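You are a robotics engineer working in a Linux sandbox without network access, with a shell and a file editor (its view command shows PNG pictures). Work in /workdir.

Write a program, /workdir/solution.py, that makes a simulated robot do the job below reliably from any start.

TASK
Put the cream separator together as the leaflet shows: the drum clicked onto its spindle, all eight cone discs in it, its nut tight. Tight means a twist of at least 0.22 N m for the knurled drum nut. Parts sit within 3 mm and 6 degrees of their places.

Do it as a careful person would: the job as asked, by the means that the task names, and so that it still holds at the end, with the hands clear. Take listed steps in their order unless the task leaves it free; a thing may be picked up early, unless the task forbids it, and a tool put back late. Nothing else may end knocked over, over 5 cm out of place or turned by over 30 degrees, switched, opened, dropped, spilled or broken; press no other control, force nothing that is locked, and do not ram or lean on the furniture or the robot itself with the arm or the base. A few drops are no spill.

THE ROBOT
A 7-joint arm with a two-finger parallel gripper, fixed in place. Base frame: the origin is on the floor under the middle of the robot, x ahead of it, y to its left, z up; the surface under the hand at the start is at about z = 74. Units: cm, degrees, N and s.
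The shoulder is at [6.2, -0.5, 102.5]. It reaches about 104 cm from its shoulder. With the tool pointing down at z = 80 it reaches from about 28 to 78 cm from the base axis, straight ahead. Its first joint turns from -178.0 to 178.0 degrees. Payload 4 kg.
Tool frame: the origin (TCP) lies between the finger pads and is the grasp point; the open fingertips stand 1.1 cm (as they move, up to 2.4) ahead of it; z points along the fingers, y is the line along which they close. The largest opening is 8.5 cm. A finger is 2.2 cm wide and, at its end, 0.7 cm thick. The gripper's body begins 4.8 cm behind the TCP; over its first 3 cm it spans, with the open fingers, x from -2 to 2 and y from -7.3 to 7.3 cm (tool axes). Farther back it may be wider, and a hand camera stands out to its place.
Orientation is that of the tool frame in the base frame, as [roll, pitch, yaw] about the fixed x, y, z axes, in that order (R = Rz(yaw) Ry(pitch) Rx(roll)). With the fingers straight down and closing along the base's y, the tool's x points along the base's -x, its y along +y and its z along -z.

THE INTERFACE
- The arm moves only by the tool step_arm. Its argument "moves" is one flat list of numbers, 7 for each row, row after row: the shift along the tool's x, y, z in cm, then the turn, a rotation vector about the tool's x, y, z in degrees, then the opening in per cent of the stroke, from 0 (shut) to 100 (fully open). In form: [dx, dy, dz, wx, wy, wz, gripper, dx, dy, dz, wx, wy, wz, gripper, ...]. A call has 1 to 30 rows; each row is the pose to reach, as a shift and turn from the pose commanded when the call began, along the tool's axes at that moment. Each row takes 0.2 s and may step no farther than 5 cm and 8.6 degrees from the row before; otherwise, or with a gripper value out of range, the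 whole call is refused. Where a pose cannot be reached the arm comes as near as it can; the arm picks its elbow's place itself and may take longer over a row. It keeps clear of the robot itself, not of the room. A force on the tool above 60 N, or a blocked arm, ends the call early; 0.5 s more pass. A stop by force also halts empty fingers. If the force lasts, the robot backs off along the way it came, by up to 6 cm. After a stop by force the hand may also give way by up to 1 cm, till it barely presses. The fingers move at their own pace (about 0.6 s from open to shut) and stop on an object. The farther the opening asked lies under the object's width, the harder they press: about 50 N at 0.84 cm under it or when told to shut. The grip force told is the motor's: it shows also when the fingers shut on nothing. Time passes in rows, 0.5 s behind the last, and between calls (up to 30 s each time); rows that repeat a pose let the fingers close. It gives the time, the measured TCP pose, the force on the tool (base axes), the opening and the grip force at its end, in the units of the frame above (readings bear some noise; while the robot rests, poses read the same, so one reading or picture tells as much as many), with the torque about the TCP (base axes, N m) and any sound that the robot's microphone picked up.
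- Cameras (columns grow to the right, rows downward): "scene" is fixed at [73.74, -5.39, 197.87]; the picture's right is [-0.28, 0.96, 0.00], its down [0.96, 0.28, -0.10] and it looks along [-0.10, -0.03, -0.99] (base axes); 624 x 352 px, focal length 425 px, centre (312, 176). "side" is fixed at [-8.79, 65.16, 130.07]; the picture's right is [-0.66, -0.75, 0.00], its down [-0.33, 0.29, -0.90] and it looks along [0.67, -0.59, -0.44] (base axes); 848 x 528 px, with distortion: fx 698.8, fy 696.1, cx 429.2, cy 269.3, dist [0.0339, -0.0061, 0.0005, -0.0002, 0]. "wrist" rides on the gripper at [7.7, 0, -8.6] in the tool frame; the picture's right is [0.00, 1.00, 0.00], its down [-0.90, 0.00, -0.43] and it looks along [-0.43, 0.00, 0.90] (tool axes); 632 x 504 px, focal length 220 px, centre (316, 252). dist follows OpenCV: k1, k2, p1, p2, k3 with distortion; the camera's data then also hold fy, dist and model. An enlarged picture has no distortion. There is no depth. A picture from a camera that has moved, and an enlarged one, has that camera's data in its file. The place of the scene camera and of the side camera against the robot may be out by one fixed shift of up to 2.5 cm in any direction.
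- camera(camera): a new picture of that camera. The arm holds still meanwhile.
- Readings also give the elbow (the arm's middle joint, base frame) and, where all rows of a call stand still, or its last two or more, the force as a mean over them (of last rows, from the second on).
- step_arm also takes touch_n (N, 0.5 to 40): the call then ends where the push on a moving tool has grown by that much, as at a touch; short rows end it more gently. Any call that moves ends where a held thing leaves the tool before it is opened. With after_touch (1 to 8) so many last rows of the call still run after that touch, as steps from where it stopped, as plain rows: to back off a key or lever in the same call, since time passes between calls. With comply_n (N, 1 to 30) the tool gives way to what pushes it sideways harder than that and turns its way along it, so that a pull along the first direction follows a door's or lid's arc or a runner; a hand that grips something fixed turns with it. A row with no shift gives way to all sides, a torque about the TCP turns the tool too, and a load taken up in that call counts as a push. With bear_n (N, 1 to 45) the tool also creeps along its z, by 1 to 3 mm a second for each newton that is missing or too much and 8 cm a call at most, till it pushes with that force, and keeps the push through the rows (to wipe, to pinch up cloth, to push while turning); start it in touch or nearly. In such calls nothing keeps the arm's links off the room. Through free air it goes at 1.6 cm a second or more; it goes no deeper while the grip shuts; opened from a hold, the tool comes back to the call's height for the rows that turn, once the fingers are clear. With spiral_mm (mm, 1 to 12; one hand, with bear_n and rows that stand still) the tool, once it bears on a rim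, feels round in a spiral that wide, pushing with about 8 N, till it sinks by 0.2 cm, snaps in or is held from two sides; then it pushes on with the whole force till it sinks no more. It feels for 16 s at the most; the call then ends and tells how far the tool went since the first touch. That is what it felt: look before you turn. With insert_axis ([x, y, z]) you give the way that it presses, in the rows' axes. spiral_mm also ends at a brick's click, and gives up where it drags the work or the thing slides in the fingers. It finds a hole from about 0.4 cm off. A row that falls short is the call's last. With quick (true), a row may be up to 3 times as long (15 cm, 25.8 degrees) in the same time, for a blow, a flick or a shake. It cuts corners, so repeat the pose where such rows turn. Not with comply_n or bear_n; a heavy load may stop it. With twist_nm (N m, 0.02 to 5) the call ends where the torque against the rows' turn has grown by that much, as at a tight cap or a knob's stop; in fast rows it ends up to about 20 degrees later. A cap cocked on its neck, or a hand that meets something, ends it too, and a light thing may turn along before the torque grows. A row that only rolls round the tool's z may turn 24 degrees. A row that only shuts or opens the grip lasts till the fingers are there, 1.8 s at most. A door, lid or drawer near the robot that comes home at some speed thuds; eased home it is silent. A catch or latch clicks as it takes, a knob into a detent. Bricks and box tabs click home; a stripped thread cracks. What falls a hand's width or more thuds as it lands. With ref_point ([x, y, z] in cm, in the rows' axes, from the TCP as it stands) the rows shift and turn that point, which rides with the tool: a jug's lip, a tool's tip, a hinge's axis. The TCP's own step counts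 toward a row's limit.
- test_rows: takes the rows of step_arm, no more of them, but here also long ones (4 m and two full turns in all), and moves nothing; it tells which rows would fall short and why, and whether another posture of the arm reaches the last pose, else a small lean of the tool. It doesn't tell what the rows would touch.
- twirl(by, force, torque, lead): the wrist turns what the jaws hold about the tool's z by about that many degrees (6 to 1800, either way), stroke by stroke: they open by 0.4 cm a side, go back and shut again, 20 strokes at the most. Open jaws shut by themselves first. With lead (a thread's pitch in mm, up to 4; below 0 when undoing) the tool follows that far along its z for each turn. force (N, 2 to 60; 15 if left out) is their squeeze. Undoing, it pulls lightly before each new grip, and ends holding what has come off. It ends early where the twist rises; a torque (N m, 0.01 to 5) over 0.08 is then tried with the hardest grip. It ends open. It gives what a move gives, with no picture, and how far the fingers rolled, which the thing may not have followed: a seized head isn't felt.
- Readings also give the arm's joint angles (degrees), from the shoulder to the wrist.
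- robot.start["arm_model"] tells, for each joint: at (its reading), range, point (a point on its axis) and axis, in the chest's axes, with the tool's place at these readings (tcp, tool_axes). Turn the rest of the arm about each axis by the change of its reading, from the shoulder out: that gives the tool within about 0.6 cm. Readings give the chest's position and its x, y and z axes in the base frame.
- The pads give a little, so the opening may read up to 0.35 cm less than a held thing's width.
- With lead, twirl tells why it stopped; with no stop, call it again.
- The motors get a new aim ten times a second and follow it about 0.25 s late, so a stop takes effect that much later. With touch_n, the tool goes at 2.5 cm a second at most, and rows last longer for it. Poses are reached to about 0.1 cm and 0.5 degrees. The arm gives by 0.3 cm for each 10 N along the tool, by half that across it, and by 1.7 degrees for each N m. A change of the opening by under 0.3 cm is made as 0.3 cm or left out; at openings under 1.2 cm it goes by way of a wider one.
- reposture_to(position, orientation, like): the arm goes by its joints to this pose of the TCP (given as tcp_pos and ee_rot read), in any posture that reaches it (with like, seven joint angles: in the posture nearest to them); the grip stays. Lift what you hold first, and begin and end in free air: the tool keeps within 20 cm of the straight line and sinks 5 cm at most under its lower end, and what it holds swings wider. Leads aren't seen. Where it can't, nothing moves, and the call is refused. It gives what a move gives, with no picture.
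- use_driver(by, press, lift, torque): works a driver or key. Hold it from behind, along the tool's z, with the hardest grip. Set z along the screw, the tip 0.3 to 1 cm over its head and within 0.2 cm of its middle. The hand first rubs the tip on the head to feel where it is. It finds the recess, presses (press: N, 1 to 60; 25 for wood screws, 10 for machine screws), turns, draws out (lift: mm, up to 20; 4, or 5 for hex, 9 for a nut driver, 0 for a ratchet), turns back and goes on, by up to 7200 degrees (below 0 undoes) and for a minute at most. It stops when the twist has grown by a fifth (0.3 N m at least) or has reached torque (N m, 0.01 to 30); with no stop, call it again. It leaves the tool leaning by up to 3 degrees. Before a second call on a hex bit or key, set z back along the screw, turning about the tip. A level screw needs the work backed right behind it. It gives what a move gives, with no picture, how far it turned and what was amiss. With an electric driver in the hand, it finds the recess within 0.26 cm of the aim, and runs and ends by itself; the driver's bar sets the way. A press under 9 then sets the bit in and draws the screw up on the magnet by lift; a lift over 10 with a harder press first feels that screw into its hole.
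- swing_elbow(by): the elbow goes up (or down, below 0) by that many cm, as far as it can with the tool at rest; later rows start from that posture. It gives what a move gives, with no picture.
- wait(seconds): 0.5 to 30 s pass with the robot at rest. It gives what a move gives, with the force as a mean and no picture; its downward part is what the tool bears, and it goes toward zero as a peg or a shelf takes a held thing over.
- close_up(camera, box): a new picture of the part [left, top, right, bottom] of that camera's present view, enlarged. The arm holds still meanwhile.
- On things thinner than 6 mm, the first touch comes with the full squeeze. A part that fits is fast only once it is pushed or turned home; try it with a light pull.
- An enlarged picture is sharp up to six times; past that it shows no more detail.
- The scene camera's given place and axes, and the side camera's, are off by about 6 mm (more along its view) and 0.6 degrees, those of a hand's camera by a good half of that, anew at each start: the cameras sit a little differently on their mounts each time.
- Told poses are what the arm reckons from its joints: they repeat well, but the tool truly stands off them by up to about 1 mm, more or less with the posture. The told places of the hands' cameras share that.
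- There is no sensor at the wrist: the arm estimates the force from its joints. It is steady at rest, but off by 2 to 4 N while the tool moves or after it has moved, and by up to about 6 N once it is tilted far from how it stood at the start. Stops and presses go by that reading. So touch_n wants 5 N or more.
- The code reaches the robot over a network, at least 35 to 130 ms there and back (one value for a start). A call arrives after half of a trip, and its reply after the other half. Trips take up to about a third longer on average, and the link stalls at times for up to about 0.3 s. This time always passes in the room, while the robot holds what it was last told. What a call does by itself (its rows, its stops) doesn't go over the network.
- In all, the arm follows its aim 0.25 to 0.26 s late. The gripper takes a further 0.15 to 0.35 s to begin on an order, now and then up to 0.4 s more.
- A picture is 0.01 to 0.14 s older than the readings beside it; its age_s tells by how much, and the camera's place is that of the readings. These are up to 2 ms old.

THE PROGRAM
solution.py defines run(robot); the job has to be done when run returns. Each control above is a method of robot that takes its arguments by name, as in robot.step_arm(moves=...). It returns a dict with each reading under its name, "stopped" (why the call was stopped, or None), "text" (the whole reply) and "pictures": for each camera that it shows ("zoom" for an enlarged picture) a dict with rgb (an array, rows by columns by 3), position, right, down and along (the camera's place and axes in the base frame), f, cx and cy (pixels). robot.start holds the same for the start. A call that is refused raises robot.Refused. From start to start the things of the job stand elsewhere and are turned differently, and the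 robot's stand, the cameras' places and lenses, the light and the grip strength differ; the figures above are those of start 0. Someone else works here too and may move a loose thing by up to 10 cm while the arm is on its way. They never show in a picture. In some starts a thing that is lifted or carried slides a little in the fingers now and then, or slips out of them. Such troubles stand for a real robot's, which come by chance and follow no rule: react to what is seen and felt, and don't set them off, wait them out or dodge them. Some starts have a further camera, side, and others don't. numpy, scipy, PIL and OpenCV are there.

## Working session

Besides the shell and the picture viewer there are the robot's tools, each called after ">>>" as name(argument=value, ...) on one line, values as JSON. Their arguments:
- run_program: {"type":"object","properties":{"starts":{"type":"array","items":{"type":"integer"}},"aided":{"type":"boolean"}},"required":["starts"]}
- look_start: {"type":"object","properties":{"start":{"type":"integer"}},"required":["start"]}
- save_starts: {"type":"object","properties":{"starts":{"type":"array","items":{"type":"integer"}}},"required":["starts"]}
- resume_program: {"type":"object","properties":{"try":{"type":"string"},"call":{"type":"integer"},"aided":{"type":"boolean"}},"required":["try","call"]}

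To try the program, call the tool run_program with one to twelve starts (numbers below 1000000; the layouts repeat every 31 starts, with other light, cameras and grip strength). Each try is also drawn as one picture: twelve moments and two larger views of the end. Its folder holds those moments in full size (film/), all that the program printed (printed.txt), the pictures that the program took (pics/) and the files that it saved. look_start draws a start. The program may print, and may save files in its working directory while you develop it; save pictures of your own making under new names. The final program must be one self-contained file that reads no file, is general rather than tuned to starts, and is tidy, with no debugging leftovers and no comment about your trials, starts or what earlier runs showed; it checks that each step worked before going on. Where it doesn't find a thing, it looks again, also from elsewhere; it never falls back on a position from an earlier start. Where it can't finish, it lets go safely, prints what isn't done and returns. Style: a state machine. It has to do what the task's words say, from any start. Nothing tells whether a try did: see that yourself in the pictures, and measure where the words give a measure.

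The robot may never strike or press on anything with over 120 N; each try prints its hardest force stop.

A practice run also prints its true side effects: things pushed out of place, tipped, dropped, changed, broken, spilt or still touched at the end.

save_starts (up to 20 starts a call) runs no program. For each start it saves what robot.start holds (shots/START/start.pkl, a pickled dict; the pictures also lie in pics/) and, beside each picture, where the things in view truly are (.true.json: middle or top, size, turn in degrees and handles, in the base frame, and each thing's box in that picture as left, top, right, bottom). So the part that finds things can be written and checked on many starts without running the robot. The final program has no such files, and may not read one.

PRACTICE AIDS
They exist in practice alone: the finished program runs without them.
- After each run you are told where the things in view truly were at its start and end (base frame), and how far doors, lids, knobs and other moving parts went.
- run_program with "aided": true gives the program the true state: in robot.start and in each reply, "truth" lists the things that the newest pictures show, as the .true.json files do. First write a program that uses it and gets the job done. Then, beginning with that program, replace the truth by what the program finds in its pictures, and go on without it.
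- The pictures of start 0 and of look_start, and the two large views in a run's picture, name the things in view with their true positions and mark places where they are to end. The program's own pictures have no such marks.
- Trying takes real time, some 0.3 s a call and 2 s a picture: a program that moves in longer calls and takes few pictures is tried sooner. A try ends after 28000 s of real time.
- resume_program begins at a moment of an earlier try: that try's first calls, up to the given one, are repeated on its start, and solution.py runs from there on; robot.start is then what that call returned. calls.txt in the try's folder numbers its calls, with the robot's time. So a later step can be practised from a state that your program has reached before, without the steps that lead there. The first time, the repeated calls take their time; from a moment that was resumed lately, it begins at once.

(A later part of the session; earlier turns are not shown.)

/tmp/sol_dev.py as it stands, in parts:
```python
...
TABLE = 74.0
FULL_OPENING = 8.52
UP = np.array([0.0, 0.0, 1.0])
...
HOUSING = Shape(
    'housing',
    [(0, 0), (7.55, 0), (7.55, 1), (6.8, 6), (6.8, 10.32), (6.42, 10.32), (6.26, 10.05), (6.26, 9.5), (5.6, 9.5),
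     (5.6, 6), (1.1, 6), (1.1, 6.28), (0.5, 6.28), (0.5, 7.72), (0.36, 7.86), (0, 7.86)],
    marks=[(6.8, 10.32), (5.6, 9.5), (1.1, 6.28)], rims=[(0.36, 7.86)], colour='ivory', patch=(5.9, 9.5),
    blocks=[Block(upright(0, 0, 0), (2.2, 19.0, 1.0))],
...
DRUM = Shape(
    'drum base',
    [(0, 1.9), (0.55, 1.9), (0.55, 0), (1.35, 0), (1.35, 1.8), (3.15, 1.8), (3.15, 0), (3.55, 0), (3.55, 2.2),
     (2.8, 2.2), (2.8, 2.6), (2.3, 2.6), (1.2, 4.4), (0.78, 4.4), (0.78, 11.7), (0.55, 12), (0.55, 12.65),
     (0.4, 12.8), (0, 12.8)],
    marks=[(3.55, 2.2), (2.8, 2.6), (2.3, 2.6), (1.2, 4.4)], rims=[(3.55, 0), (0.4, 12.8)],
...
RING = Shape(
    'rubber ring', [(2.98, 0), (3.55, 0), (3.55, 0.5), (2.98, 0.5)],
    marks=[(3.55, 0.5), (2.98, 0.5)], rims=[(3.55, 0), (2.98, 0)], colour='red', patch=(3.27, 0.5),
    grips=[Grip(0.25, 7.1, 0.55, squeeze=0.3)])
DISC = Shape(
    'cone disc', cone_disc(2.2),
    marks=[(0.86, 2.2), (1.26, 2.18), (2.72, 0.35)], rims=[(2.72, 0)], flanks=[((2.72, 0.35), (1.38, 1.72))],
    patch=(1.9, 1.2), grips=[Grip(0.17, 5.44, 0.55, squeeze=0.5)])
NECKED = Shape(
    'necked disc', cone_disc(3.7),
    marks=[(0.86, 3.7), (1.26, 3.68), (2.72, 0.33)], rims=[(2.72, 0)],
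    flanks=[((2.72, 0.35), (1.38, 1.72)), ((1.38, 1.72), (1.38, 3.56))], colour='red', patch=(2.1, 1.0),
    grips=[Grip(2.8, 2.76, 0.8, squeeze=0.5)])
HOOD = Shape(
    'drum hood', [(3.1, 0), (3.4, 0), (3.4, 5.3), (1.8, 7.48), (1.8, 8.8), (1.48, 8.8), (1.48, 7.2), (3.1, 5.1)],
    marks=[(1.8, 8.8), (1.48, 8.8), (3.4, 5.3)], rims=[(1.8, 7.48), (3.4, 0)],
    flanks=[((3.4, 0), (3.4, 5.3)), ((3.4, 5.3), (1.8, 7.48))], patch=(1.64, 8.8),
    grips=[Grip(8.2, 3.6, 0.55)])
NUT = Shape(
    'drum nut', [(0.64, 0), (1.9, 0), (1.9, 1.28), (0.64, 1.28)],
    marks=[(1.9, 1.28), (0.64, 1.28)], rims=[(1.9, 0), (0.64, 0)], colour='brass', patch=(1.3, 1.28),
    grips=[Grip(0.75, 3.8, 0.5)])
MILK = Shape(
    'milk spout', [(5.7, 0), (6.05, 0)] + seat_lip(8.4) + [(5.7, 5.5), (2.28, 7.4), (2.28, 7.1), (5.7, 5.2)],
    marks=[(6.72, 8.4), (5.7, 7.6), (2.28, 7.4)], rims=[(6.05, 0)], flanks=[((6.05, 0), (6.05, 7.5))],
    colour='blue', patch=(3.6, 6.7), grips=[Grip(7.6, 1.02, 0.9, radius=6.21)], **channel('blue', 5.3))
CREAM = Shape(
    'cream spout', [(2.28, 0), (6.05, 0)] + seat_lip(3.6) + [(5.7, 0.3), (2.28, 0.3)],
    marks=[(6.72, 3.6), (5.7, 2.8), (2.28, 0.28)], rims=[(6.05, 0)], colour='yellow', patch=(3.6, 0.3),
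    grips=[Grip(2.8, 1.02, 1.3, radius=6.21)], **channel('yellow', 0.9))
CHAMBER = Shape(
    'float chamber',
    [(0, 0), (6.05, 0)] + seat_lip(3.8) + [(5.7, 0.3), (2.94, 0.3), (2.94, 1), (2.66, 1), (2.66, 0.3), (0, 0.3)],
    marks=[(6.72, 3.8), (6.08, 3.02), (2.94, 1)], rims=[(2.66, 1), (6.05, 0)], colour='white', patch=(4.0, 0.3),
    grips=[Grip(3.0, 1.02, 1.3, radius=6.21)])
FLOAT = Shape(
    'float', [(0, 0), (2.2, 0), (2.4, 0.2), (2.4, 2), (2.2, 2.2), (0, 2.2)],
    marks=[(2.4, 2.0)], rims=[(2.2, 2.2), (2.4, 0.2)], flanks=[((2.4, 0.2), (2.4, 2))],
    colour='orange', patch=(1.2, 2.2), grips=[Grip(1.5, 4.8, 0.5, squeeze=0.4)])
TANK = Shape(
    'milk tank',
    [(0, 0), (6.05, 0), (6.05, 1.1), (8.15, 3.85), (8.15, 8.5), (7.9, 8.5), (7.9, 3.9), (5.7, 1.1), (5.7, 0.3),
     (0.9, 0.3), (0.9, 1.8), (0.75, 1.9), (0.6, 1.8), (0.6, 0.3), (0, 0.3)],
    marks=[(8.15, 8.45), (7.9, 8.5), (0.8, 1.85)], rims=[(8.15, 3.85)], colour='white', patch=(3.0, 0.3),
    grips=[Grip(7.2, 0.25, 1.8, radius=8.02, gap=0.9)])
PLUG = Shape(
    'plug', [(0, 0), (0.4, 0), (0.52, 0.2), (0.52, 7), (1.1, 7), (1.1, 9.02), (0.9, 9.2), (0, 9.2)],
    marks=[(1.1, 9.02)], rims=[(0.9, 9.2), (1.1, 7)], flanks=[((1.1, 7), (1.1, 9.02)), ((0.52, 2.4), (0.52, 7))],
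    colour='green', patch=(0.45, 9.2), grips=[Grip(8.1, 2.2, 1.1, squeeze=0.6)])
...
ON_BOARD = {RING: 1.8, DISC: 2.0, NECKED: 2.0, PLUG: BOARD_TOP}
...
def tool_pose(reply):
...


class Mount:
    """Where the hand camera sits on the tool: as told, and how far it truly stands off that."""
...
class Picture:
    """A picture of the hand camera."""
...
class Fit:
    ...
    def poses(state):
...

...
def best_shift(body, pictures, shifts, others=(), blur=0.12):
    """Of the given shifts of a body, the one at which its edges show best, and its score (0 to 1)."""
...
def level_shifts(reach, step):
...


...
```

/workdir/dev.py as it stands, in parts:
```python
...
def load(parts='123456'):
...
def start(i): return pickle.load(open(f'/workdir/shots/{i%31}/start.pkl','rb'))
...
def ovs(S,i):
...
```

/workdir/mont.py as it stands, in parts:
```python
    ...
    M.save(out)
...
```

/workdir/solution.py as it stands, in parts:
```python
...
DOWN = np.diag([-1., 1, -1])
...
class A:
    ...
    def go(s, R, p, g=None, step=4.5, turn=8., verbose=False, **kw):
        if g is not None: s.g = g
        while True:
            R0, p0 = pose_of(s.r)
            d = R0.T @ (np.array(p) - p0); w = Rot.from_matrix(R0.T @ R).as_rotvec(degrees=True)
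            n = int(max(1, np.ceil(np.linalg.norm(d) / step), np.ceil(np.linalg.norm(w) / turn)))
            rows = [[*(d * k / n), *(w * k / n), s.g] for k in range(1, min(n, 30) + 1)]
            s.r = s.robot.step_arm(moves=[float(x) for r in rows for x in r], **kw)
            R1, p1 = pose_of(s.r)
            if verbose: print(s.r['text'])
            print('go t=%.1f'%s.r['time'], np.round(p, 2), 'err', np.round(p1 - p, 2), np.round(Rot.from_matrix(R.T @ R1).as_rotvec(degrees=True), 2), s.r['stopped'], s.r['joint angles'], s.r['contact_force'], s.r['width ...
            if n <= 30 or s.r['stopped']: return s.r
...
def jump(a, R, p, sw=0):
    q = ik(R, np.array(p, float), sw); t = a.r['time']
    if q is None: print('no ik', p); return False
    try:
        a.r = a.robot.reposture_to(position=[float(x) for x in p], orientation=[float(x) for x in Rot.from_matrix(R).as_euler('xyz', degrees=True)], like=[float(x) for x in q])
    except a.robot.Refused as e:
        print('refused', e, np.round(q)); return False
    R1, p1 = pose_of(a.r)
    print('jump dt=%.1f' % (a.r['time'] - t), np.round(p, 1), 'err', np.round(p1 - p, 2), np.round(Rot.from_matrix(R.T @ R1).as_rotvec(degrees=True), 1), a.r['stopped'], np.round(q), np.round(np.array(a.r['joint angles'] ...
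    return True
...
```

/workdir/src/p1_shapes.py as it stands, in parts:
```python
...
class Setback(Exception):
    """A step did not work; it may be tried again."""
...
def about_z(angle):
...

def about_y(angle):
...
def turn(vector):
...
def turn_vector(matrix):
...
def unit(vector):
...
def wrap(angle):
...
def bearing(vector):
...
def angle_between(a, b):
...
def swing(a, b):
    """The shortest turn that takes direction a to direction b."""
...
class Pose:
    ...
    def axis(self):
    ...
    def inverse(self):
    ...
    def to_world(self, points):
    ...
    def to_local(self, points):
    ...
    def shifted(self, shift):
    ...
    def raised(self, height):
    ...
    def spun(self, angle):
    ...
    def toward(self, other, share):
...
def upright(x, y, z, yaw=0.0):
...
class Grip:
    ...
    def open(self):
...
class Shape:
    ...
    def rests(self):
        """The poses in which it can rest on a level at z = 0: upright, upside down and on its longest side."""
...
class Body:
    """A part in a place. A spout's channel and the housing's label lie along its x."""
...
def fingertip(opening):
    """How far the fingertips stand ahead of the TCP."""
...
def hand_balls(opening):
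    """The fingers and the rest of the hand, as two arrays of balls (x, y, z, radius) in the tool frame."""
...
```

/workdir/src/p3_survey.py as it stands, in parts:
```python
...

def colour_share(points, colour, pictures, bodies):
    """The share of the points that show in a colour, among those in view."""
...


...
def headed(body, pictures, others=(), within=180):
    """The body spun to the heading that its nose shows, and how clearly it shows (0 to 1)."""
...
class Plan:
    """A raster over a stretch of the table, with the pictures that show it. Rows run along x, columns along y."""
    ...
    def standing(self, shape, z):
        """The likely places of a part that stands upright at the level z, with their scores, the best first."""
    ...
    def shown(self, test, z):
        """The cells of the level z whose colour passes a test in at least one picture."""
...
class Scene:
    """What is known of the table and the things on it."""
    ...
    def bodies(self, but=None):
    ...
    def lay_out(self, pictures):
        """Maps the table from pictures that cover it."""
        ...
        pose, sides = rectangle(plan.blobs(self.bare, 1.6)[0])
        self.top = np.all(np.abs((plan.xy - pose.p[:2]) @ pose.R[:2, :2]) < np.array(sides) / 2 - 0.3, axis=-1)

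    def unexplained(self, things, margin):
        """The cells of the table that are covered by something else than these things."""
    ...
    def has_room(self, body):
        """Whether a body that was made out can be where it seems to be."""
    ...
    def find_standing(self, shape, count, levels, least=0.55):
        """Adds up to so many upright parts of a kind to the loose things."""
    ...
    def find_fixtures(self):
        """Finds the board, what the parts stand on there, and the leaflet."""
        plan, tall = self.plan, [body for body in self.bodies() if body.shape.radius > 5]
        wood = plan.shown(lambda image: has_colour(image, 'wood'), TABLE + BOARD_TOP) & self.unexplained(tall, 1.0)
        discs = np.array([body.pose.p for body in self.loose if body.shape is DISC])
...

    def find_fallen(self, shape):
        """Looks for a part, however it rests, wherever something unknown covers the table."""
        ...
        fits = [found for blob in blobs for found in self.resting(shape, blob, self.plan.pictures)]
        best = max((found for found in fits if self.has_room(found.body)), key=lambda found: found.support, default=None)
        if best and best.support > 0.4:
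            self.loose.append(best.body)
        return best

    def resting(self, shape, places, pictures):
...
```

View /workdir/v/a.png

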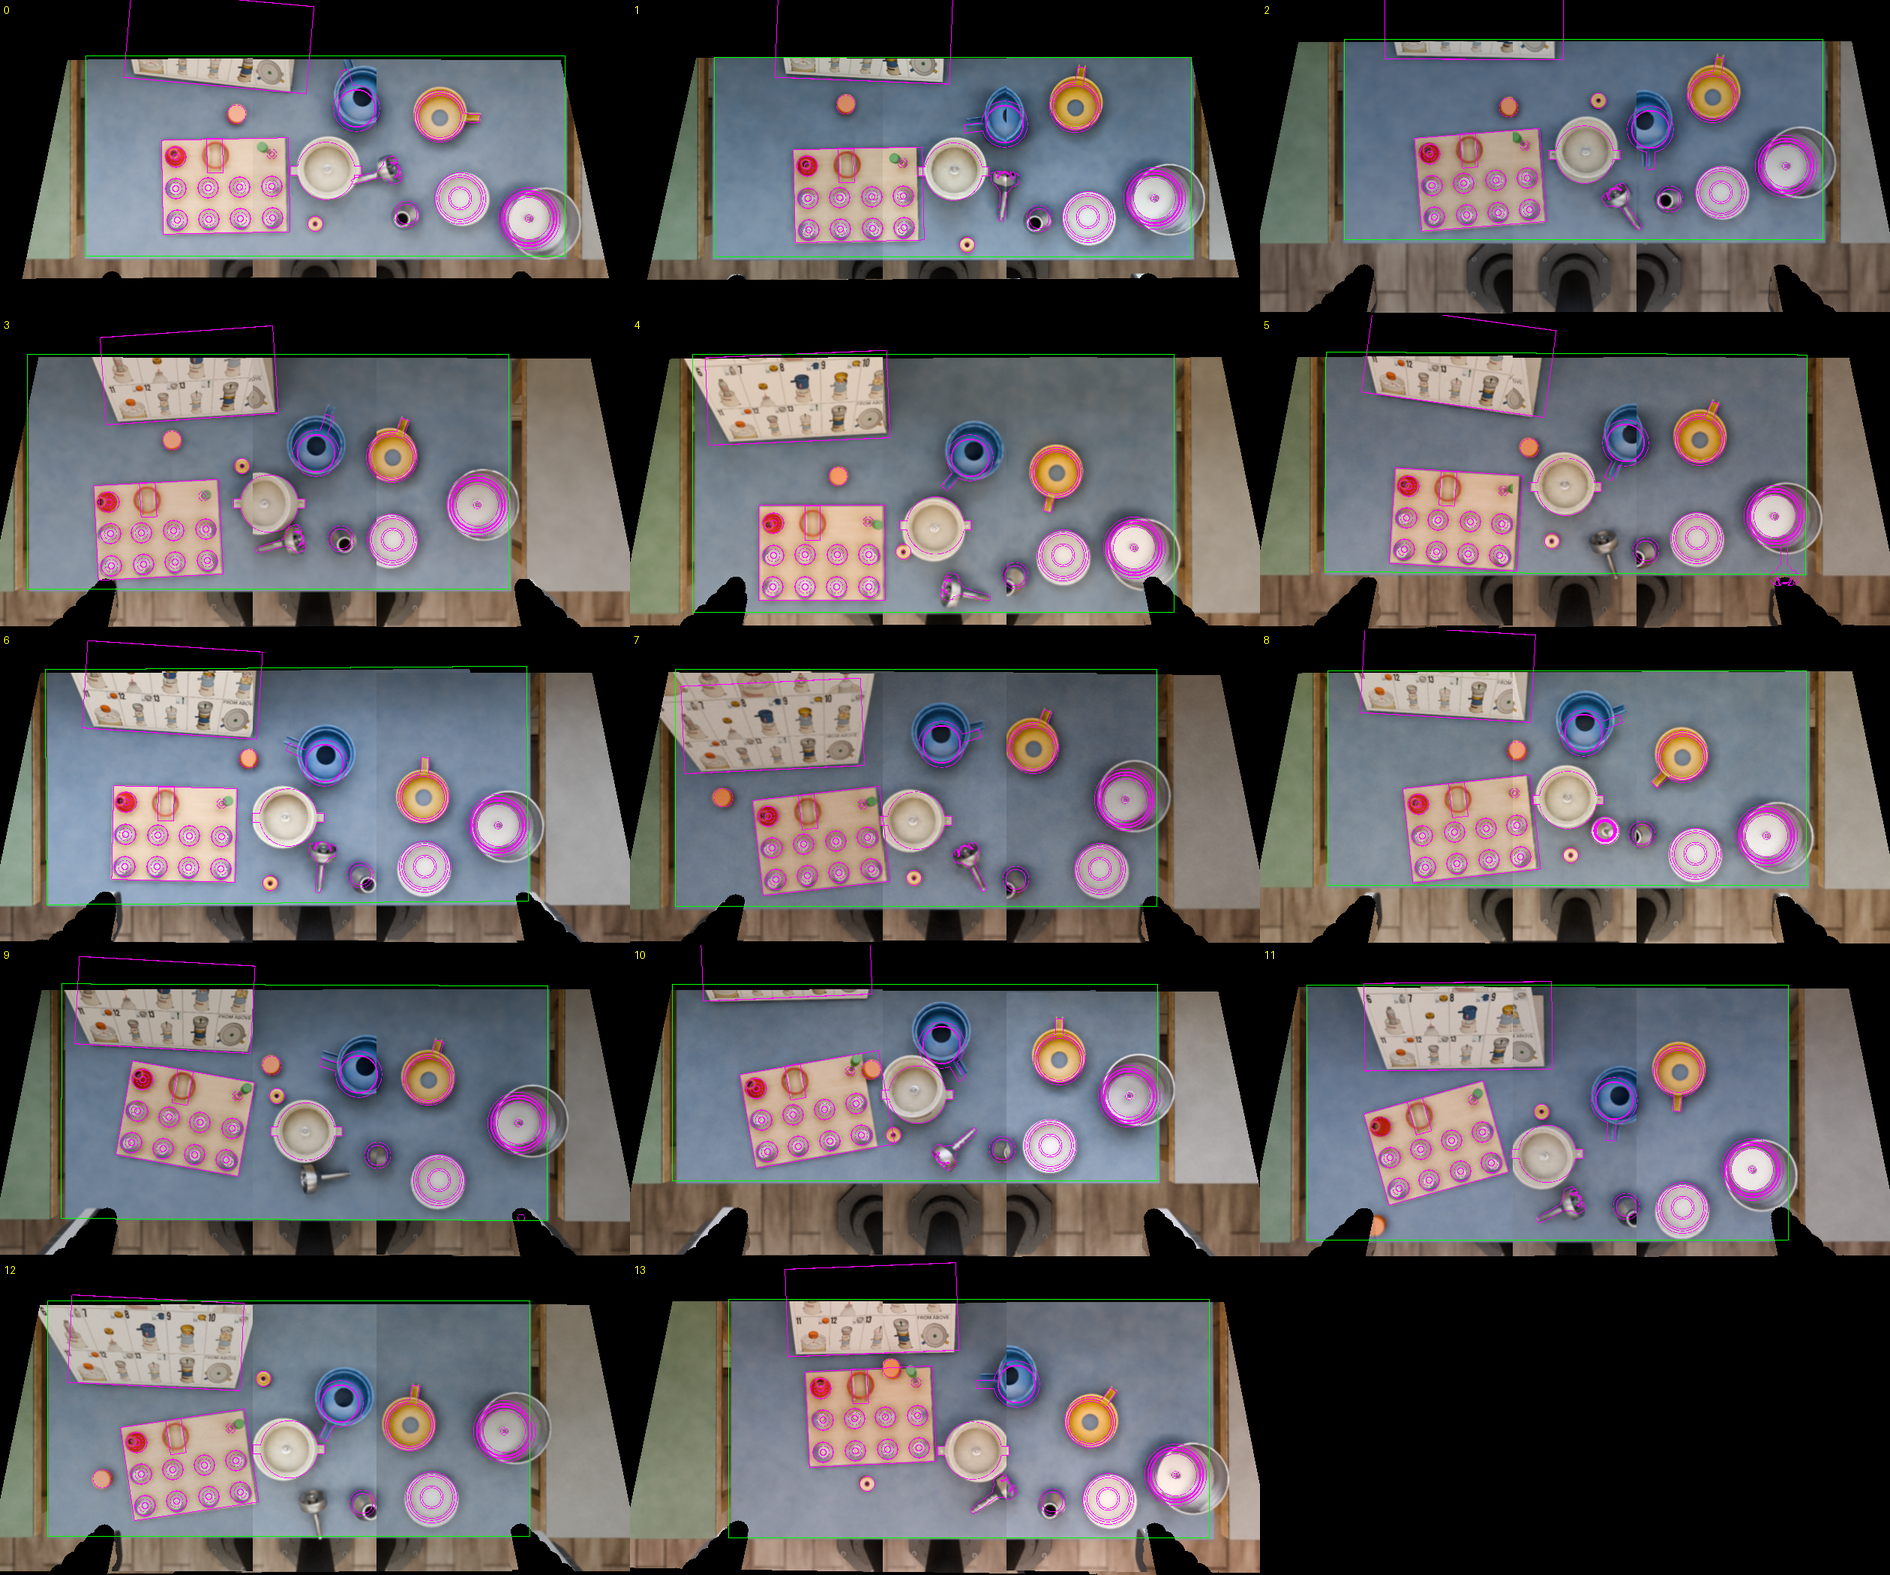

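```bash
cd /workdir && python3 - <<'E'
s=open('src/p3_survey.py').read()
s=s.replace('''np.array(sides) / 2 - 0.3, axis=-1)
''','''np.array(sides) / 2 - 0.3, axis=-1)
        self.top &= plan.shown(lambda view: True, TABLE)
''')
s=s.replace("plan, tall = self.plan, [body for body in self.bodies() if body.shape.radius > 5]","plan, aside = self.plan, [body for body in self.bodies() if body.shape not in ON_BOARD]")
s=s.replace("self.unexplained(tall, 1.0)","self.unexplained(aside, 1.0)")
s=s.replace("""        best = max((found for found in fits if self.has_room(found.body)), key=lambda found: found.support, default=None)
        if best and best.support > 0.4:
            self.loose.append(best.body)
        return best
""","""        fits = [found for found in fits if found.count > 40 and found.support > 0.3 and self.has_room(found.body)]
        if fits:
            self.loose.append(max(fits, key=lambda found: found.support).body)
""")
open('src/p3_survey.py','w').write(s)
E
cat > src/p4_arm.py <<'E'


# ---------------------------------------------------------------- the arm

SHOULDER = np.array([6.0, 0.0, 102.5])
UPPER_ARM, FOREARM, WRIST_TO_TCP = 42.1, 31.45, 30.95
JOINT_LIMITS = np.array([175, 126, 175, 145, 175, 117, 175.0])
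REACH = 71.8                # of the wrist from the shoulder, short of a stretched elbow


def pose_at(joints):
    upper = about_z(joints[0]) @ about_y(joints[1])
    fore = upper @ about_z(-joints[2]) @ about_y(joints[3])
    tool = fore @ about_z(-joints[4]) @ about_y(joints[5]) @ about_z(180 - joints[6])
    return Pose(tool, SHOULDER + UPPER_ARM * upper[:, 2] + FOREARM * fore[:, 2] + WRIST_TO_TCP * tool[:, 2])


def wrist_of(tool):
    return tool.p - WRIST_TO_TCP * tool.axis - SHOULDER


def posture(tool):
    """The joint angles for a tool pose, with the elbow up; None if it is out of reach."""
    wrist = wrist_of(tool)
    span = np.linalg.norm(wrist)
    if not 20 < span < REACH or np.hypot(*wrist[:2]) < 12:
        return None
    elbow = np.degrees(np.arccos((span ** 2 - UPPER_ARM ** 2 - FOREARM ** 2) / (2 * UPPER_ARM * FOREARM)))
    shoulder = angle_between(wrist / span, UP) - np.degrees(np.arcsin(FOREARM * np.sin(np.radians(elbow)) / span))
    hand = (about_z(bearing(wrist)) @ about_y(shoulder + elbow)).T @ tool.R @ about_z(180)
    roll = wrap(2 * bearing(hand[:, 2])) / 2
    bent = about_z(-roll) @ hand
    pitch = np.degrees(np.arctan2(bent[0, 2], bent[2, 2]))
    joints = np.array([bearing(wrist), shoulder, 0, elbow, -roll, pitch, -bearing((about_y(-pitch) @ bent)[:, 0])])
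    return joints if np.all(np.abs(joints) < JOINT_LIMITS - 5) else None


def strain(joints):
    """A cost for postures near the joints' limits or with a stretched elbow."""
    margins = np.append(JOINT_LIMITS - np.abs(joints), joints[3] - 15)
    return np.sum(np.maximum(0, 1 - margins / 30) ** 2) * 3 + (joints[6] / 180) ** 2 + (joints[4] / 120) ** 2


def within_reach(tool):
    """The pose itself, or the nearest one at its height that the wrist reaches."""
    wrist = wrist_of(tool)
    excess = np.hypot(*wrist[:2]) - np.sqrt(max((REACH - 0.5) ** 2 - wrist[2] ** 2, 0))
    return tool.shifted(-max(excess, 0) * unit(wrist * [1, 1, 0]))


def subdivided(poses, step, angle):
    """The poses that follow the first one, filled in so that no step is longer than given."""
    filled = []
    for a, b in zip(poses, poses[1:]):
        count = int(max(1, *np.ceil(np.array(a.gap(b)) / [step, angle])))
        filled += [a.toward(b, k / count) for k in range(1, count + 1)]
    return filled


class Arm:
    """The robot's controls, in terms of tool poses in the base frame."""

    def __init__(self, robot):
        self.robot = robot
        self.mount = Mount(robot.start)
        self.reply = robot.start
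        self.aim = self.pose
        self.opening = FULL_OPENING

    @property
    def pose(self):
        return tool_pose(self.reply)

    @property
    def joints(self):
        return np.array(self.reply['joint angles'], float)

    @property
    def width(self):
        return self.reply['width']

    def call(self, control, **arguments):
        """Runs a control after which the arm's aim is where it stands."""
        try:
            self.reply = getattr(self.robot, control)(**arguments)
        except self.robot.Refused as refusal:
            raise Setback(f'{control} was refused: {refusal}')
        self.aim = self.pose
        return self.reply

    def follow(self, poses, step=3.0, angle=6.0, **options):
        """Moves through the poses. Returns why it was stopped on the way, if it was."""
        waiting = subdivided([self.aim, *poses], step, angle)
        while waiting:
            batch, waiting = waiting[:30], waiting[30:]
            rows = [[*self.aim.to_local(pose.p), *turn_vector(self.aim.R.T @ pose.R), 100 * self.opening / FULL_OPENING]
                    for pose in batch]
            stopped = self.call('step_arm', moves=[float(value) for row in rows for value in row], **options)['stopped']
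            if stopped:
                return stopped
            if np.all(np.array(batch[-1].gap(self.pose)) < [0.25, 1.2]):
                self.aim = batch[-1].toward(self.pose, 0.3)
        return None

    def go(self, *poses, **options):
        """Moves through the poses, with nothing expected in the way."""
        stopped = self.follow(poses, **options)
        if stopped:
            raise Setback(f'the arm was stopped: {stopped}')

    def settle(self, pose):
        """Goes to a pose and makes up for what is missing."""
        self.go(pose, step=1.5)
        for _ in range(2):
            if np.any(np.array(pose.gap(self.pose)) > [0.08, 0.6]):
                self.go(self.aim * self.pose.inverse() * self.pose.toward(pose, 0.8))

    def set_opening(self, opening):
        self.opening = float(np.clip(opening, 0, FULL_OPENING))
        self.follow([self.aim] * 2)

    def repost(self, pose):
        """Goes by the joints to a pose in free air, with the elbow up."""
        angles = Rotation.from_matrix(pose.R).as_euler('xyz', degrees=True)
        self.call('reposture_to', position=pose.p.tolist(), orientation=angles.tolist(), like=posture(pose).tolist())

    def picture(self, points=None):
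        """A picture of the hand camera, enlarged to the points if some are given."""
        box = np.array([[72, 0], [560, 389.0]])
        if points is not None:
            lens, seen = self.robot.start['pictures']['wrist'], (self.pose * self.mount.pose).to_local(points)
            size = np.array(lens['rgb'].shape[1::-1])
            pixels = np.clip([lens['cx'], lens['cy']] + lens['f'] * seen[:, :2] / np.maximum(seen[:, 2:], 1), 0, size)
            half = size / 2 * np.clip((np.ptp(pixels, axis=0) / size).max(), 0.2, 1)
            middle = np.clip((pixels.min(0) + pixels.max(0)) / 2, half, size - half)
            box = np.array([middle - half, middle + half])
        reply = self.robot.close_up(camera='wrist', box=[int(round(value)) for value in box.ravel()])
        return Picture(reply['pictures']['zoom'], self.mount, self.width)

    def picture_of(self, body, margin=1.5):
        skin = body.pose.to_world(body.shape.skin)
        return self.picture(skin + margin * unit(skin - body.middle))

    def viewpoint(self, point, distance, yaw=0.0, lean=12.0):
        """The tool pose from which the camera sees a point. At a lean of 12 it looks straight down on it."""
        R = about_z(bearing(point - SHOULDER) + 180 + yaw) @ DOWN @ about_y(lean)
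        return Pose(R, point - distance * R @ about_y(-12) @ UP - R @ self.mount.told.p)
E
cat > src/p5_plan.py <<'E'


# ---------------------------------------------------------------- planning

def room(points, radii, things):
    """The least gap between some balls and the things or the table."""
    gaps = [(points[..., 2] - radii).min() - TABLE]
    rough = points.reshape(-1, 3)[::7]
    for thing in things:
        if thing.distance(rough).min() < 9:
            gaps.append((thing.distance(points) - radii).min())
    return min(gaps)


def hand_room(tools, opening, things, spare=0.25):
    """The least gap round the hand at these poses. All but its fingers need some room to spare."""
    fingers, rest = hand_balls(round(opening, 1))
    balls = np.concatenate([fingers, rest + [0, 0, 0, spare]])
    return room(np.stack([tool.to_world(balls[:, :3]) for tool in tools]), balls[:, 3], things)


def part_room(poses, shape, things):
    return room(np.stack([pose.to_world(shape.skin) for pose in poses]), 0.0, things)


@dataclass(frozen=True)
class Hold:
    """A grip, the side from which it is taken, and the tool's lean about the line on which it closes."""
    grip: Grip
    side: float
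    lean: float

    @property
    def tool(self):
        """The tool's pose in the part's frame."""
        R = about_z(self.side) @ DOWN @ about_y(self.lean)
        contact = about_z(self.side) @ [0, self.grip.radius, self.grip.height]
        bite = self.grip.bite + 0.6 * abs(np.sin(np.radians(self.lean))) * (self.grip.bite < 0.6)
        return Pose(R, contact - (fingertip(self.grip.width) - bite) * R[:, 2])


@dataclass
class Station:
    """Where the hand takes a part or lets it go."""
    hold: Hold
    part: Pose
    rise: float         # how high over it the hand comes and leaves
    drop: float         # how far over its place the part is let go, as the hand gets no lower
    cost: float

    @property
    def tool(self):
        return self.part * self.hold.tool


def levelled(body):
    """The pose of a body, spun so that its y is level, unless its heading matters."""
    pose = body.pose
    if body.shape.nose:
        return pose
    return pose.spun(-bearing(pose.R[:, 0]) if pose.tilt < 5 else bearing(pose.R[2]) + 180)


class Planner:
    """Chooses holds that suit both ends of a move, and ways on which nothing is touched."""

    def __init__(self, scene):
        self.scene = scene

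    def station(self, shape, pose, hold, rise, things, max_drop=0.0):
        tool = pose * hold.tool
        if abs(tool.R[2, 1]) > 0.3 or tool.axis[2] > 0.05:
            return None
        postures = [posture(tool), posture(tool.raised(rise))]
        if any(joints is None for joints in postures):
            return None
        for drop in np.arange(0, max_drop + 0.1, 0.5):
            gap = hand_room([tool.raised(drop)], hold.grip.width, things)
            if gap > 0.1:
                break
        else:
            return None
        way = [tool.raised(height) for height in np.linspace(drop, rise, 7)]
        gap = min(gap + 0.3, hand_room(way, hold.grip.open, things))
        if gap < 0.1 or hand_room(way, hold.grip.open, [Body(shape, pose.raised(drop))]) < 0.05:
            return None
        cost = max(map(strain, postures)) + (angle_between(-tool.axis, UP) / 25) ** 2 + 0.5 * drop + 0.5 / min(gap, 2.0)
        return Station(hold, pose, rise, drop, cost)

    def stations(self, body, grip, lean, rise, things, max_drop=0.0):
        """The stations for a grip and a lean, from all sides that work."""
        pose = levelled(body)
        sides = np.arange(0, 360, 15) if pose.tilt < 20 or pose.tilt > 160 else (0, 180)
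        found = (self.station(body.shape, pose, Hold(grip, side, lean), rise, things, max_drop) for side in sides)
        return [station for station in found if station]

    def transfer(self, body, goal, rise, max_drop=0.0, max_lean=180):
        """The best pair of stations for moving a body to a goal, or None."""
        shape, things, best = body.shape, self.scene.things(but=body), None
        grips = [replace(grip, radius=radius) for grip in shape.grips for radius in {grip.radius, -grip.radius}]
        options = [(grip, lean) for grip in grips for size in grip.leans if size <= max_lean for lean in {size, -size}]

        def least_cost(option):
            return sum(((pose.tilt - abs(option[1])) / 25) ** 2 for pose in (body.pose, goal))

        for grip, lean in sorted(options, key=least_cost):
            if best and least_cost((grip, lean)) > best[0] - 0.5:
                break
            picks = self.stations(body, grip, lean, PICK_RISE, things)
            places = self.stations(Body(shape, goal), grip, lean, rise, things, max_drop) if picks else []
            for pick, place in itertools.product(picks, places):
                if not shape.nose or pick.hold.side == place.hold.side:
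                    cost = pick.cost + place.cost
                    if not best or cost < best[0]:
                        best = cost, pick, place
        return best and best[1:]

    def free_spots(self, body, radius):
        """Places on the bare table with that much room round them, the handiest first."""
        scene, plan = self.scene, self.scene.plan
        inside = ndimage.distance_transform_edt(scene.top)[::10, ::10] * Plan.CELL
        places = np.dstack([plan.xy[::10, ::10], np.full(inside.shape, TABLE + 0.5)])
        gaps = np.min([inside + 1] + [thing.distance(places + z * UP) for thing in scene.things(but=body)
                                      for z in (0, 3, 7)], axis=0)
        cost = (np.abs(np.linalg.norm(places[..., :2] - SHOULDER[:2], axis=-1) - 52) / 6) ** 2 \
            + np.linalg.norm(places - body.middle, axis=-1) / 15 - np.minimum(gaps - radius, 7) / 1.5
        spots = []
        for place in places[gaps > radius][np.argsort(cost[gaps > radius])]:
            if all(np.linalg.norm(place[:2] - spot) > 7 for spot in spots):
                spots.append(place[:2])
        return spots[:6]

    def stopover(self, body, direct):
        """A move to a spot on the table from which the part can go on; direct(body) plans its last move."""
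        shape = body.shape
        for spot in self.free_spots(body, shape.radius + (5.0 if shape.blocks else 1.5)):
            for yaw in bearing(body.pose.R[:, 0]) + np.array([0, 60, -60, 120, -120, 180] if shape.nose else [0]):
                goal = upright(*spot, TABLE, yaw)
                move = self.transfer(body, goal, STOPOVER_RISE)
                if move and self.supposing(body, goal, direct):
                    return move
        return None

    def turnabout(self, body, onward):
        """A move that lays a lying part down again, in a way from which onward(body) finds a plan."""
        rest = body.shape.rests()[2]
        for spot, yaw in itertools.product(self.free_spots(body, body.shape.height / 2 + 2)[:3], (90, -90, 0, 45, -45)):
            goal = upright(0, 0, TABLE, bearing(spot - SHOULDER[:2]) + yaw) * rest
            goal = goal.shifted([*(spot - Body(body.shape, goal).middle[:2]), 0])
            move = self.transfer(body, goal, STOPOVER_RISE)
            if move and self.supposing(body, goal, onward):
                return move
        return None

    @staticmethod
    def supposing(body, pose, plan):
        """What a plan would be if the body stood at that pose."""
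        kept, body.pose = body.pose, pose
        try:
            return plan(body)
        finally:
            body.pose = kept

    def route(self, start, joints, goal, opening, held=None):
        """Tool poses that lead up, across by the joints, and down to the goal. held is a body in the tool's frame."""
        things, target = self.scene.things(), posture(goal)
        if target is None:
            raise Setback('a place is out of reach')
        count = int(np.abs(target - joints).max() / 6) + 2
        across = [start, *(pose_at(between) for between in np.linspace(joints, target, count)[1:-1]), goal]
        for level in np.arange(min(start.p[2], goal.p[2]), TABLE + 58, 1.5):
            way = [within_reach(tool.raised(max(0.0, level - tool.p[2]))) for tool in across]
            tools = [way[0], *subdivided(way, 2.0, 8.0)]
            if hand_room(tools, opening, things) > 1.2 and (
                    held is None or part_room([tool * held.pose for tool in tools], held.shape, things) > 1.0):
                return [way[0], *way, way[-1], goal]
        raise Setback('no free way was found')


PICK_RISE, STOPOVER_RISE = 6.0, 4.0
E
cat > src/p6_job.py <<'E'


# ---------------------------------------------------------------- the job

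@dataclass
class Step:
    """A part and its place: the height of its foot over the housing's, and its heading from the label."""
    shape: Shape
    height: float
    heading: float = 0.0
    max_drop: float = 0.0       # how far it may slide down the drum's tube by itself


DISC_PITCH = 0.6
STEPS = [
    Step(DRUM, 6.3), Step(RING, 8.5, max_drop=5.0),
    *(Step(DISC, 8.9 + k * DISC_PITCH, max_drop=4.5) for k in range(8)),
    Step(NECKED, 8.9 + 8 * DISC_PITCH, max_drop=1.0), Step(HOOD, 9.0), Step(NUT, 17.8),
    Step(MILK, 9.5, heading=-60), Step(CREAM, 17.1, heading=60), Step(CHAMBER, 19.9), Step(FLOAT, 20.2),
    Step(TANK, 22.9), Step(PLUG, 23.2)]
SEARCH_ORDER = [TANK, MILK, CREAM, CHAMBER, FLOAT, NECKED, RING, PLUG, DISC, HOOD, NUT, DRUM]
NUT_TORQUE = 0.35


class State(Enum):
    SURVEY = auto()
    CHOOSE = auto()
    PLAN = auto()
    APPROACH = auto()
    GRASP = auto()
    CARRY = auto()
    SET = auto()
    CHECK = auto()
    RECOVER = auto()
    FINISH = auto()


class Job:
    """The state machine. Each state is a method that returns the next state."""

    def __init__(self, robot):
        self.arm = Arm(robot)
        self.scene = Scene()
        self.planner = Planner(self.scene)
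        self.steps = list(STEPS)
        self.part = None            # the body that is being worked on
        self.pick = self.place = None
        self.final = False          # whether this move ends in the part's place
        self.held = None            # the part, in the tool's frame
        self.setbacks = 0

    def run(self):
        state = State.SURVEY
        while state is not None:
            try:
                state = getattr(self, state.name.lower())()
            except Setback as setback:
                print(f'{state.name.lower()}: {setback}')
                self.setbacks += 1
                state = State.FINISH

    # ------------------------------------------------------------ states

    def survey(self):
        arm, scene = self.arm, self.scene
        arm.opening = 0.0
        arm.go(arm.pose.raised(max(0.0, TABLE + 40 - arm.pose.p[2])))
        views = [Pose(about_z(180) @ DOWN @ about_y(13), np.array([47, y, TABLE + 44])) for y in (-42, -14, 14, 42)]
        arm.repost(views[0])
        pictures = []
        for view in views:
            arm.go(view, step=4.5)
            pictures.append(arm.picture())
        scene.lay_out(pictures)
        self.calibrate()
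        scene.lay_out(pictures)
        for shape in SEARCH_ORDER[:-1]:
            scene.find_standing(shape, self.missing(shape), [ON_BOARD.get(shape, 0.0)])
        scene.find_fixtures()
        for shape in SEARCH_ORDER:
            if self.missing(shape):
                scene.find_fallen(shape)
        return State.CHOOSE

    def choose(self):
        if not self.steps:
            return State.FINISH
        parts = [body for body in self.scene.loose if body.shape is self.steps[0].shape]
        if not parts:
            raise Setback(f'the {self.steps[0].shape.name} was not found')
        self.part = min(parts, key=lambda body: np.linalg.norm(body.middle - self.scene.stack[0].middle))
        if self.part.pose.tilt > 20:
            self.inspect(self.part)
        return State.PLAN

    def plan(self):
        planner = self.planner
        move = self.final_move(self.part)
        self.final = move is not None
        move = move or planner.stopover(self.part, self.final_move)
        if not move and self.part.pose.tilt > 20:
            move = planner.turnabout(self.part, lambda body: planner.stopover(body, self.final_move))
        if not move:
            raise Setback(f'no hold was found for the {self.part.shape.name}')
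        self.pick, self.place = move
        return State.APPROACH

    def approach(self):
        arm, part = self.arm, self.part
        arm.opening = self.pick.hold.grip.open
        self.travel(self.pick.tool.raised(self.pick.rise))
        pictures = [arm.picture_of(part, 2.5)]
        self.locate(part, pictures, 1.5)
        arm.go(self.grasp_pose().raised(2.5))
        pictures.append(arm.picture_of(part))
        self.locate(part, pictures, 0.3)
        return State.GRASP

    def grasp(self):
        arm, part, grip = self.arm, self.part, self.pick.hold.grip
        tool = self.grasp_pose()
        arm.go(tool.raised(2.2))
        if arm.follow([tool], step=0.4, touch_n=9):
            raise Setback(f'the fingers met something beside the {part.shape.name}')
        arm.settle(tool)
        arm.set_opening(grip.width - grip.squeeze)
        self.held = Body(part.shape, arm.pose.inverse() * part.pose)
        self.scene.loose.remove(part)
        self.check_grip()
        arm.go(tool.raised(self.pick.rise), step=1.2)
        self.measure_held()
        return State.CARRY

    def carry(self):
        self.travel(self.set_pose().raised(self.place.rise))
        self.measure_held()
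        return State.SET

    def set(self):
        arm, place, part = self.arm, self.place, self.part
        tool = self.set_pose()
        arm.settle(tool.raised(place.rise - 0.7))
        if self.final and part.shape is NUT:
            arm.follow([tool], step=0.2, touch_n=5)
            arm.call('twirl', by=1800, force=20, torque=NUT_TORQUE, lead=1.5)
        else:
            arm.follow([tool.raised(place.drop + 0.5)], step=0.5, touch_n=7) \
                or arm.follow([tool.raised(place.drop - 0.05)], step=0.2, touch_n=6)
        if self.final and part.shape is DRUM:
            arm.follow([arm.aim] * 10, bear_n=40)
        part.pose = (arm.pose * self.held.pose)
        arm.set_opening(place.hold.grip.open)
        self.held = None
        arm.go(tool.raised(max(place.rise, 4.0)), step=1.5)
        return State.CHECK

    def check(self):
        part, scene = self.part, self.scene
        part.pose = self.place.part
        self.locate(part, [self.arm.picture_of(part)], 0.5, slack=(0.3, 0.3, 0.5, 3, 3))
        if not self.final:
            scene.loose.append(part)
            return State.PLAN
        scene.stack.append(Body(part.shape, self.goal()))
        self.steps.pop(0)
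        return State.CHOOSE

    def finish(self):
        self.arm.follow([within_reach(self.arm.pose.raised(8))])
        for step in self.steps:
            print(f'not done: {step.shape.name}')
        return None

    # ------------------------------------------------------------ looking

    def missing(self, shape):
        return sum(step.shape is shape for step in self.steps) - sum(body.shape is shape for body in self.scene.loose)

    def calibrate(self):
        """Finds the housing, and from several views of it the camera's true place on the hand."""
        arm, scene = self.arm, self.scene
        found = scene.plan.standing(HOUSING, TABLE)
        if not found:
            raise Setback('the housing was not found')
        housing, pictures = found[0][0], []
        scene.stack = [housing]
        for distance, yaw, lean in ((27, 80, 12), (29, 0, 45), (36, 0, 12), (25, 0, -12), (27, -80, 12)):
            self.travel(within_reach(arm.viewpoint(housing.pose.p + 8 * UP, distance, yaw, lean)))
            pictures.append(arm.picture_of(housing))
        housing = best_shift(housing, pictures[2:3], level_shifts(1.2, 0.1))[0]
        found = fit(housing, pictures, (1, 1, 0.1, 0.01, 0.01), reach=0.8, free_mount=True)
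        if found.support < 0.7:
            raise Setback('the views of the housing do not agree')
        scene.stack = [headed(found.body, pictures)[0]]

    def inspect(self, body):
        """Takes a closer look at a part from two sides."""
        pictures = []
        for yaw in (-45, 45):
            self.travel(within_reach(self.arm.viewpoint(body.middle, 27, yaw)))
            pictures.append(self.arm.picture_of(body, 3.0))
        self.locate(body, pictures, 1.5, slack=(0.5, 0.5, 0.5, 5, 5))

    def locate(self, body, pictures, reach, slack=(0.4, 0.4, 0.3, 1.5, 1.5)):
        """Corrects the pose of a body from pictures of it."""
        others = self.scene.bodies(but=body)
        guess = best_shift(body, pictures, level_shifts(reach, 0.1), others)[0]
        found = fit(guess, pictures, slack, others, reach=0.3)
        if found.support < 0.4:
            raise Setback(f'the {body.shape.name} is not where it was')
        body.pose = (headed(found.body, pictures, others, 25)[0] if body.shape.nose else found.body).pose

    def check_grip(self):
        if abs(self.arm.width - self.pick.hold.grip.width + 0.15) > 0.45:
            raise Setback(f'the {self.part.shape.name} is not in the fingers')

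    def measure_held(self):
        """Finds out how the part sits in the fingers."""
        self.check_grip()
        body = Body(self.held.shape, self.arm.pose * self.held.pose)
        pictures = [self.arm.picture_of(body)]
        found = fit(body, pictures, (0.3, 0.3, 0.3, 3, 3), reach=0.4)
        if found.support < 0.4:
            raise Setback(f'the {body.shape.name} does not sit right in the fingers')
        body = headed(found.body, pictures, within=25)[0] if body.shape.nose else found.body
        self.held = Body(body.shape, pictures[0].hand.inverse() * body.pose)

    # ------------------------------------------------------------ moving

    def goal(self):
        step = self.steps[0]
        return self.scene.stack[0].pose.raised(step.height).spun(step.heading)

    def final_move(self, body):
        """The stations for taking a part straight to its place, or None."""
        if body.pose.tilt > 20:
            return None
        goal = self.goal()
        rise = max(other.top for other in self.scene.stack) - goal.p[2] + 1.5
        return self.planner.transfer(body, goal, rise, self.steps[0].max_drop, 0 if body.shape is NUT else 40)

    def grasp_pose(self):
        """The planned hold, on the part as it was last seen."""
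        planned, seen = self.pick.part, self.part.pose
        moved = Pose(swing(planned.axis, seen.axis) @ planned.R, seen.p)
        tool = moved * self.pick.hold.tool
        return Pose(self.pick.tool.R, tool.p) if planned.gap(moved)[1] < 3 else tool

    def set_pose(self):
        """The tool pose that puts the part, as it sits in the fingers, where it is to go."""
        goal, held, planned = self.place.part, self.held.pose, self.place.tool.R
        R = goal.R @ held.R.T if self.held.shape.nose else swing(planned @ held.axis, goal.axis) @ planned
        return Pose(R, goal.p - R @ held.p)

    def travel(self, goal):
        arm = self.arm
        arm.go(*self.planner.route(arm.pose, arm.joints, goal, max(arm.opening, arm.width), self.held))
        if abs(arm.joints[2]) > 20:
            arm.call('swing_elbow', by=15)
            arm.go(goal)


def run(robot):
    Job(robot).run()
E
cat > src/z_debug.py <<'E'


# ================================================================ development only
import pickle as _pk, time as _tm, builtins as _bi
from PIL import Image as _Im
np.set_printoptions(precision=2, suppress=True, linewidth=200)
_log = open('log.txt', 'w', buffering=1)
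_n = {'pic': 0, 'call': 0, 'job': None}
def L(*a): _bi.print(*a, file=_log)
def print(*a): L('PRINT', *a); _bi.print(*a)
_call = Arm.call
def call(self, control, **a):
    want = None
    if control == 'step_arm':
        m = a['moves'][-7:]; want = self.aim * Pose(turn(m[3:6]), np.array(m[:3]))
    r = _call(self, control, **a); _n['call'] += 1
    opts = {k: v for k, v in a.items() if k not in ('moves', 'position', 'orientation', 'like')}
    extra = [l for l in r['text'].split('\n') if not l.startswith(('time', 'tcp_pos', 'ee_rot', 'contact_f', 'wrist_t', 'width', 'grasp_f', 'joint', 'elbow', 'chest'))]
    L('  c%d t%.0f %s%s %s p%s%s F%s w%.2f/%.0f q%s %s' % (_n['call'], r['time'], control[:5], len(a.get('moves', [])) // 7 or '', opts or '', self.pose.p - 74 * UP,
      '' if want is None else ' e%s %.1f' % (self.pose.p - want.p, want.gap(self.pose)[1]), np.round(r['contact_force']).astype(int), r['width'], r['grasp_force'], np.round(self.joints).astype(int), ' | '.join(extra)[:400]))
    return r
Arm.call = call
_pic = Arm.picture
def picture(self, points=None):
    p = _pic(self, points); _n['pic'] += 1; _n['call'] += 1; p.n = _n['pic']
    _Im.fromarray(p.rgb).save('i%03d.jpg' % p.n, quality=95)
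    c = p.hand * p.mount.told
    _pk.dump(dict(position=c.p, right=c.R[:, 0], down=c.R[:, 1], along=c.R[:, 2], f=p.f, cx=p.centre[0] + .5, cy=p.centre[1] + .5, width=self.width, err=(p.mount.error.R, p.mount.error.p)), open('i%03d.pkl' % p.n, 'wb'))
    return p
Arm.picture = picture
_fit = fit
_fits = []
def fit(body, pictures, slack, others=(), **k):
    f = _fit(body, pictures, slack, others, **k); j = _n['job']; b = f.body
    rel = b.pose.p - j.scene.stack[0].pose.p if j.scene.stack else b.pose.p
    L('  fit %s i%s sup %.2f n%d p%s rel%s moved%s tilt %.1f' % (b.shape.name, [p.n for p in pictures], f.support, f.count, b.pose.p - 74 * UP, rel, b.pose.p - body.pose.p, b.pose.tilt))
    _fits.append((b.shape.name, [p.n for p in pictures], b.pose.R, b.pose.p, f.support, [(o.shape.name, o.pose.R, o.pose.p) for o in others]))
    _pk.dump(_fits, open('fits.pkl', 'wb'))
    return f
def _wrap_state(name):
    f = getattr(Job, name)
    def g(self):
        _n['job'] = self; t = _tm.process_time()
        L('%s %s (c%d)' % (name.upper(), self.steps[0].shape.name if self.steps else '', _n['call']))
        r = f(self)
        if name == 'plan': L('  plan final=%s %s | %s side %s drop %s rise %.1f cost %.1f %.1f cpu %.1f' % (self.final, self.pick.hold, self.place.part.p, self.place.hold.side, self.place.drop, self.place.rise, self.pick.cost, self.place.cost, _tm.process_time() - t))
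        if name == 'survey': L('  mount', self.arm.mount.error.p, turn_vector(self.arm.mount.error.R), 'housing', self.scene.stack[0].pose.p, 'label %.0f' % bearing(self.scene.stack[0].pose.R[:, 0]), [(b.shape.name, np.round(b.pose.p[:2]).tolist(), round(b.pose.tilt)) for b in self.scene.loose])
        if name in ('grasp', 'carry') and self.held: L('  held', self.held.pose.p - self.pick.hold.tool.inverse().p, '%.1f' % angle_between(self.held.pose.axis, self.pick.hold.tool.inverse().axis))
        return r
    setattr(Job, name, g)
for _s in State:
    if hasattr(Job, _s.name.lower()): _wrap_state(_s.name.lower())
E
cat > build.sh <<'E'
#!/bin/bash
# ./build.sh [final]
cd /workdir
if [ "$1" = final ]; then cat src/p[1-9]*.py > solution.py; else cat src/p[1-9]*.py src/z_debug.py > solution.py; fi
python3 -m py_compile solution.py && wc -l solution.py
E
chmod +x build.sh; ./build.sh
cat > t5.py <<'E'
from dev import *
import sys
S=load('123456')
np.set_printoptions(precision=1,suppress=True,linewidth=200)
rng=np.random.default_rng(0)
for k in range(200):
    q=np.array([rng.uniform(-60,60),rng.uniform(10,70),0,rng.uniform(40,120),rng.uniform(-80,80),rng.uniform(-100,100),rng.uniform(-160,160)])
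    r=S.posture(S.pose_at(q))
    assert r is not None and np.abs(r-q).max()<1e-4,(q,r)
class Rb: pass
for i in map(int,sys.argv[1:]):
    rb=Rb(); rb.start=start(i); J=S.Job(rb); sc=J.scene
    ps=ovs(S,i); sc.lay_out(ps)
    H=sc.plan.standing(S.HOUSING,74)[0][0]
    H=S.fit(H,ps,(1,1,.1,.01,.01),reach=.8,free_mount=True).body; H.pose=H.pose.spun(180); sc.stack=[H]
    for sh in S.SEARCH_ORDER[:-1]: sc.find_standing(sh,J.missing(sh),[S.ON_BOARD.get(sh,0)])
    sc.find_fixtures(); sc.find_fallen(S.DRUM); J.inspect=lambda b:None
    print('START',i,H.pose.p)
    while J.steps:
        try:
            J.choose()
            while True:
                t=time.time(); J.plan()
                if J.part.shape is not S.DISC or J.pick.hold.lean or not J.final: print('  %-14s %s lean %4d side %3d/%3d drop %.1f cost %.1f %.1f  %.1fs'%(J.part.shape.name,'final' if J.final else 'stop ',J.pick.hold.lean,J.pick.hold.side,J.place.hold.side,J.place.drop,J.pick.cost,J.place.cost,time.time()-t), '' if J.final else J.place.part.p)
                J.part.pose=J.place.part
                if J.final: break
            sc.loose.remove(J.part)
        except S.Setback as e: print('  !!',e)
        sc.stack.append(S.Body(J.steps[0].shape,J.goal())); J.steps.pop(0)
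E
python3 t5.py 0 6
```

```text
1457 solution.py
START 0 [58.3 -3.1 74. ]
  drum base      stop  lean -106 side   0/  0 drop 0.0 cost 0.6 0.7  0.4s [ 57.7 -27.7  78. ]
  drum base      stop  lean   82 side 180/135 drop 0.0 cost 2.3 12.1  0.2s [ 60. -22.  74.]
  drum base      final lean    0 side 165/180 drop 0.0 cost 0.3 0.3  0.1s 
  rubber ring    final lean    0 side 210/180 drop 5.0 cost 0.5 4.4  1.4s 
  cone disc      final lean   -8 side 195/180 drop 4.0 cost 0.7 3.0  1.4s 
  cone disc      final lean  -24 side 180/240 drop 1.0 cost 1.8 2.6  1.6s 
  cone disc      final lean   -8 side 225/180 drop 1.0 cost 0.7 1.5  0.7s 
  necked disc    final lean    0 side 210/180 drop 0.0 cost 0.6 0.6  0.3s 
  drum hood      final lean    0 side 150/180 drop 0.0 cost 0.3 0.7  0.3s 
  drum nut       final lean    0 side 210/180 drop 0.0 cost 1.2 0.7  0.1s 
  milk spout     final lean    0 side 105/105 drop 0.0 cost 0.3 0.5  0.5s 
  cream spout    final lean    8 side 285/285 drop 0.0 cost 0.5 0.6  0.5s 
  float chamber  final lean    0 side 150/180 drop 0.0 cost 0.3 0.4  0.2s 
  float          final lean    8 side 195/180 drop 0.0 cost 0.6 1.3  0.4s 
  milk tank      final lean    0 side 150/195 drop 0.0 cost 0.3 0.3  0.1s 
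  plug           final lean    8 side 165/180 drop 0.0 cost 0.5 0.5  0.3s 
START 6 [53.9  7.  74. ]
  drum base      stop  lean -106 side   0/  0 drop 0.0 cost 1.0 0.7  0.7s [55.5 -6.  78. ]
  drum base      stop  lean  -50 side   0/ 90 drop 0.0 cost 6.5 4.4  0.3s [ 54. -12.  74.]
  drum base      final lean    0 side 165/195 drop 0.0 cost 0.3 0.3  0.1s 
  rubber ring    final lean    0 side 195/195 drop 5.0 cost 0.5 4.4  1.4s 
  cone disc      final lean   -8 side 210/195 drop 4.0 cost 0.7 3.0  1.4s 
  cone disc      final lean  -24 side 180/135 drop 1.0 cost 1.9 2.5  1.6s 
  cone disc      final lean    8 side 225/195 drop 1.0 cost 0.7 1.5  0.7s 
  necked disc    final lean    8 side 225/195 drop 0.0 cost 0.7 0.7  0.3s 
  drum hood      final lean    0 side 165/195 drop 0.0 cost 0.4 0.7  0.3s 
  drum nut       final lean    0 side 195/195 drop 0.0 cost 1.8 0.7  0.1s 
  milk spout     final lean    0 side  90/ 90 drop 0.0 cost 0.3 0.4  0.2s 
  cream spout    final lean    0 side 225/225 drop 0.0 cost 0.5 0.7  0.7s 
  float chamber  final lean    0 side 150/195 drop 0.0 cost 0.3 0.4  0.2s 
  float          final lean    0 side 195/195 drop 0.0 cost 0.4 0.8  0.4s 
  milk tank      final lean    0 side 120/180 drop 0.0 cost 0.3 0.3  0.1s 
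  plug           final lean    8 side 210/195 drop 0.0 cost 0.4 0.4  0.3s 
```

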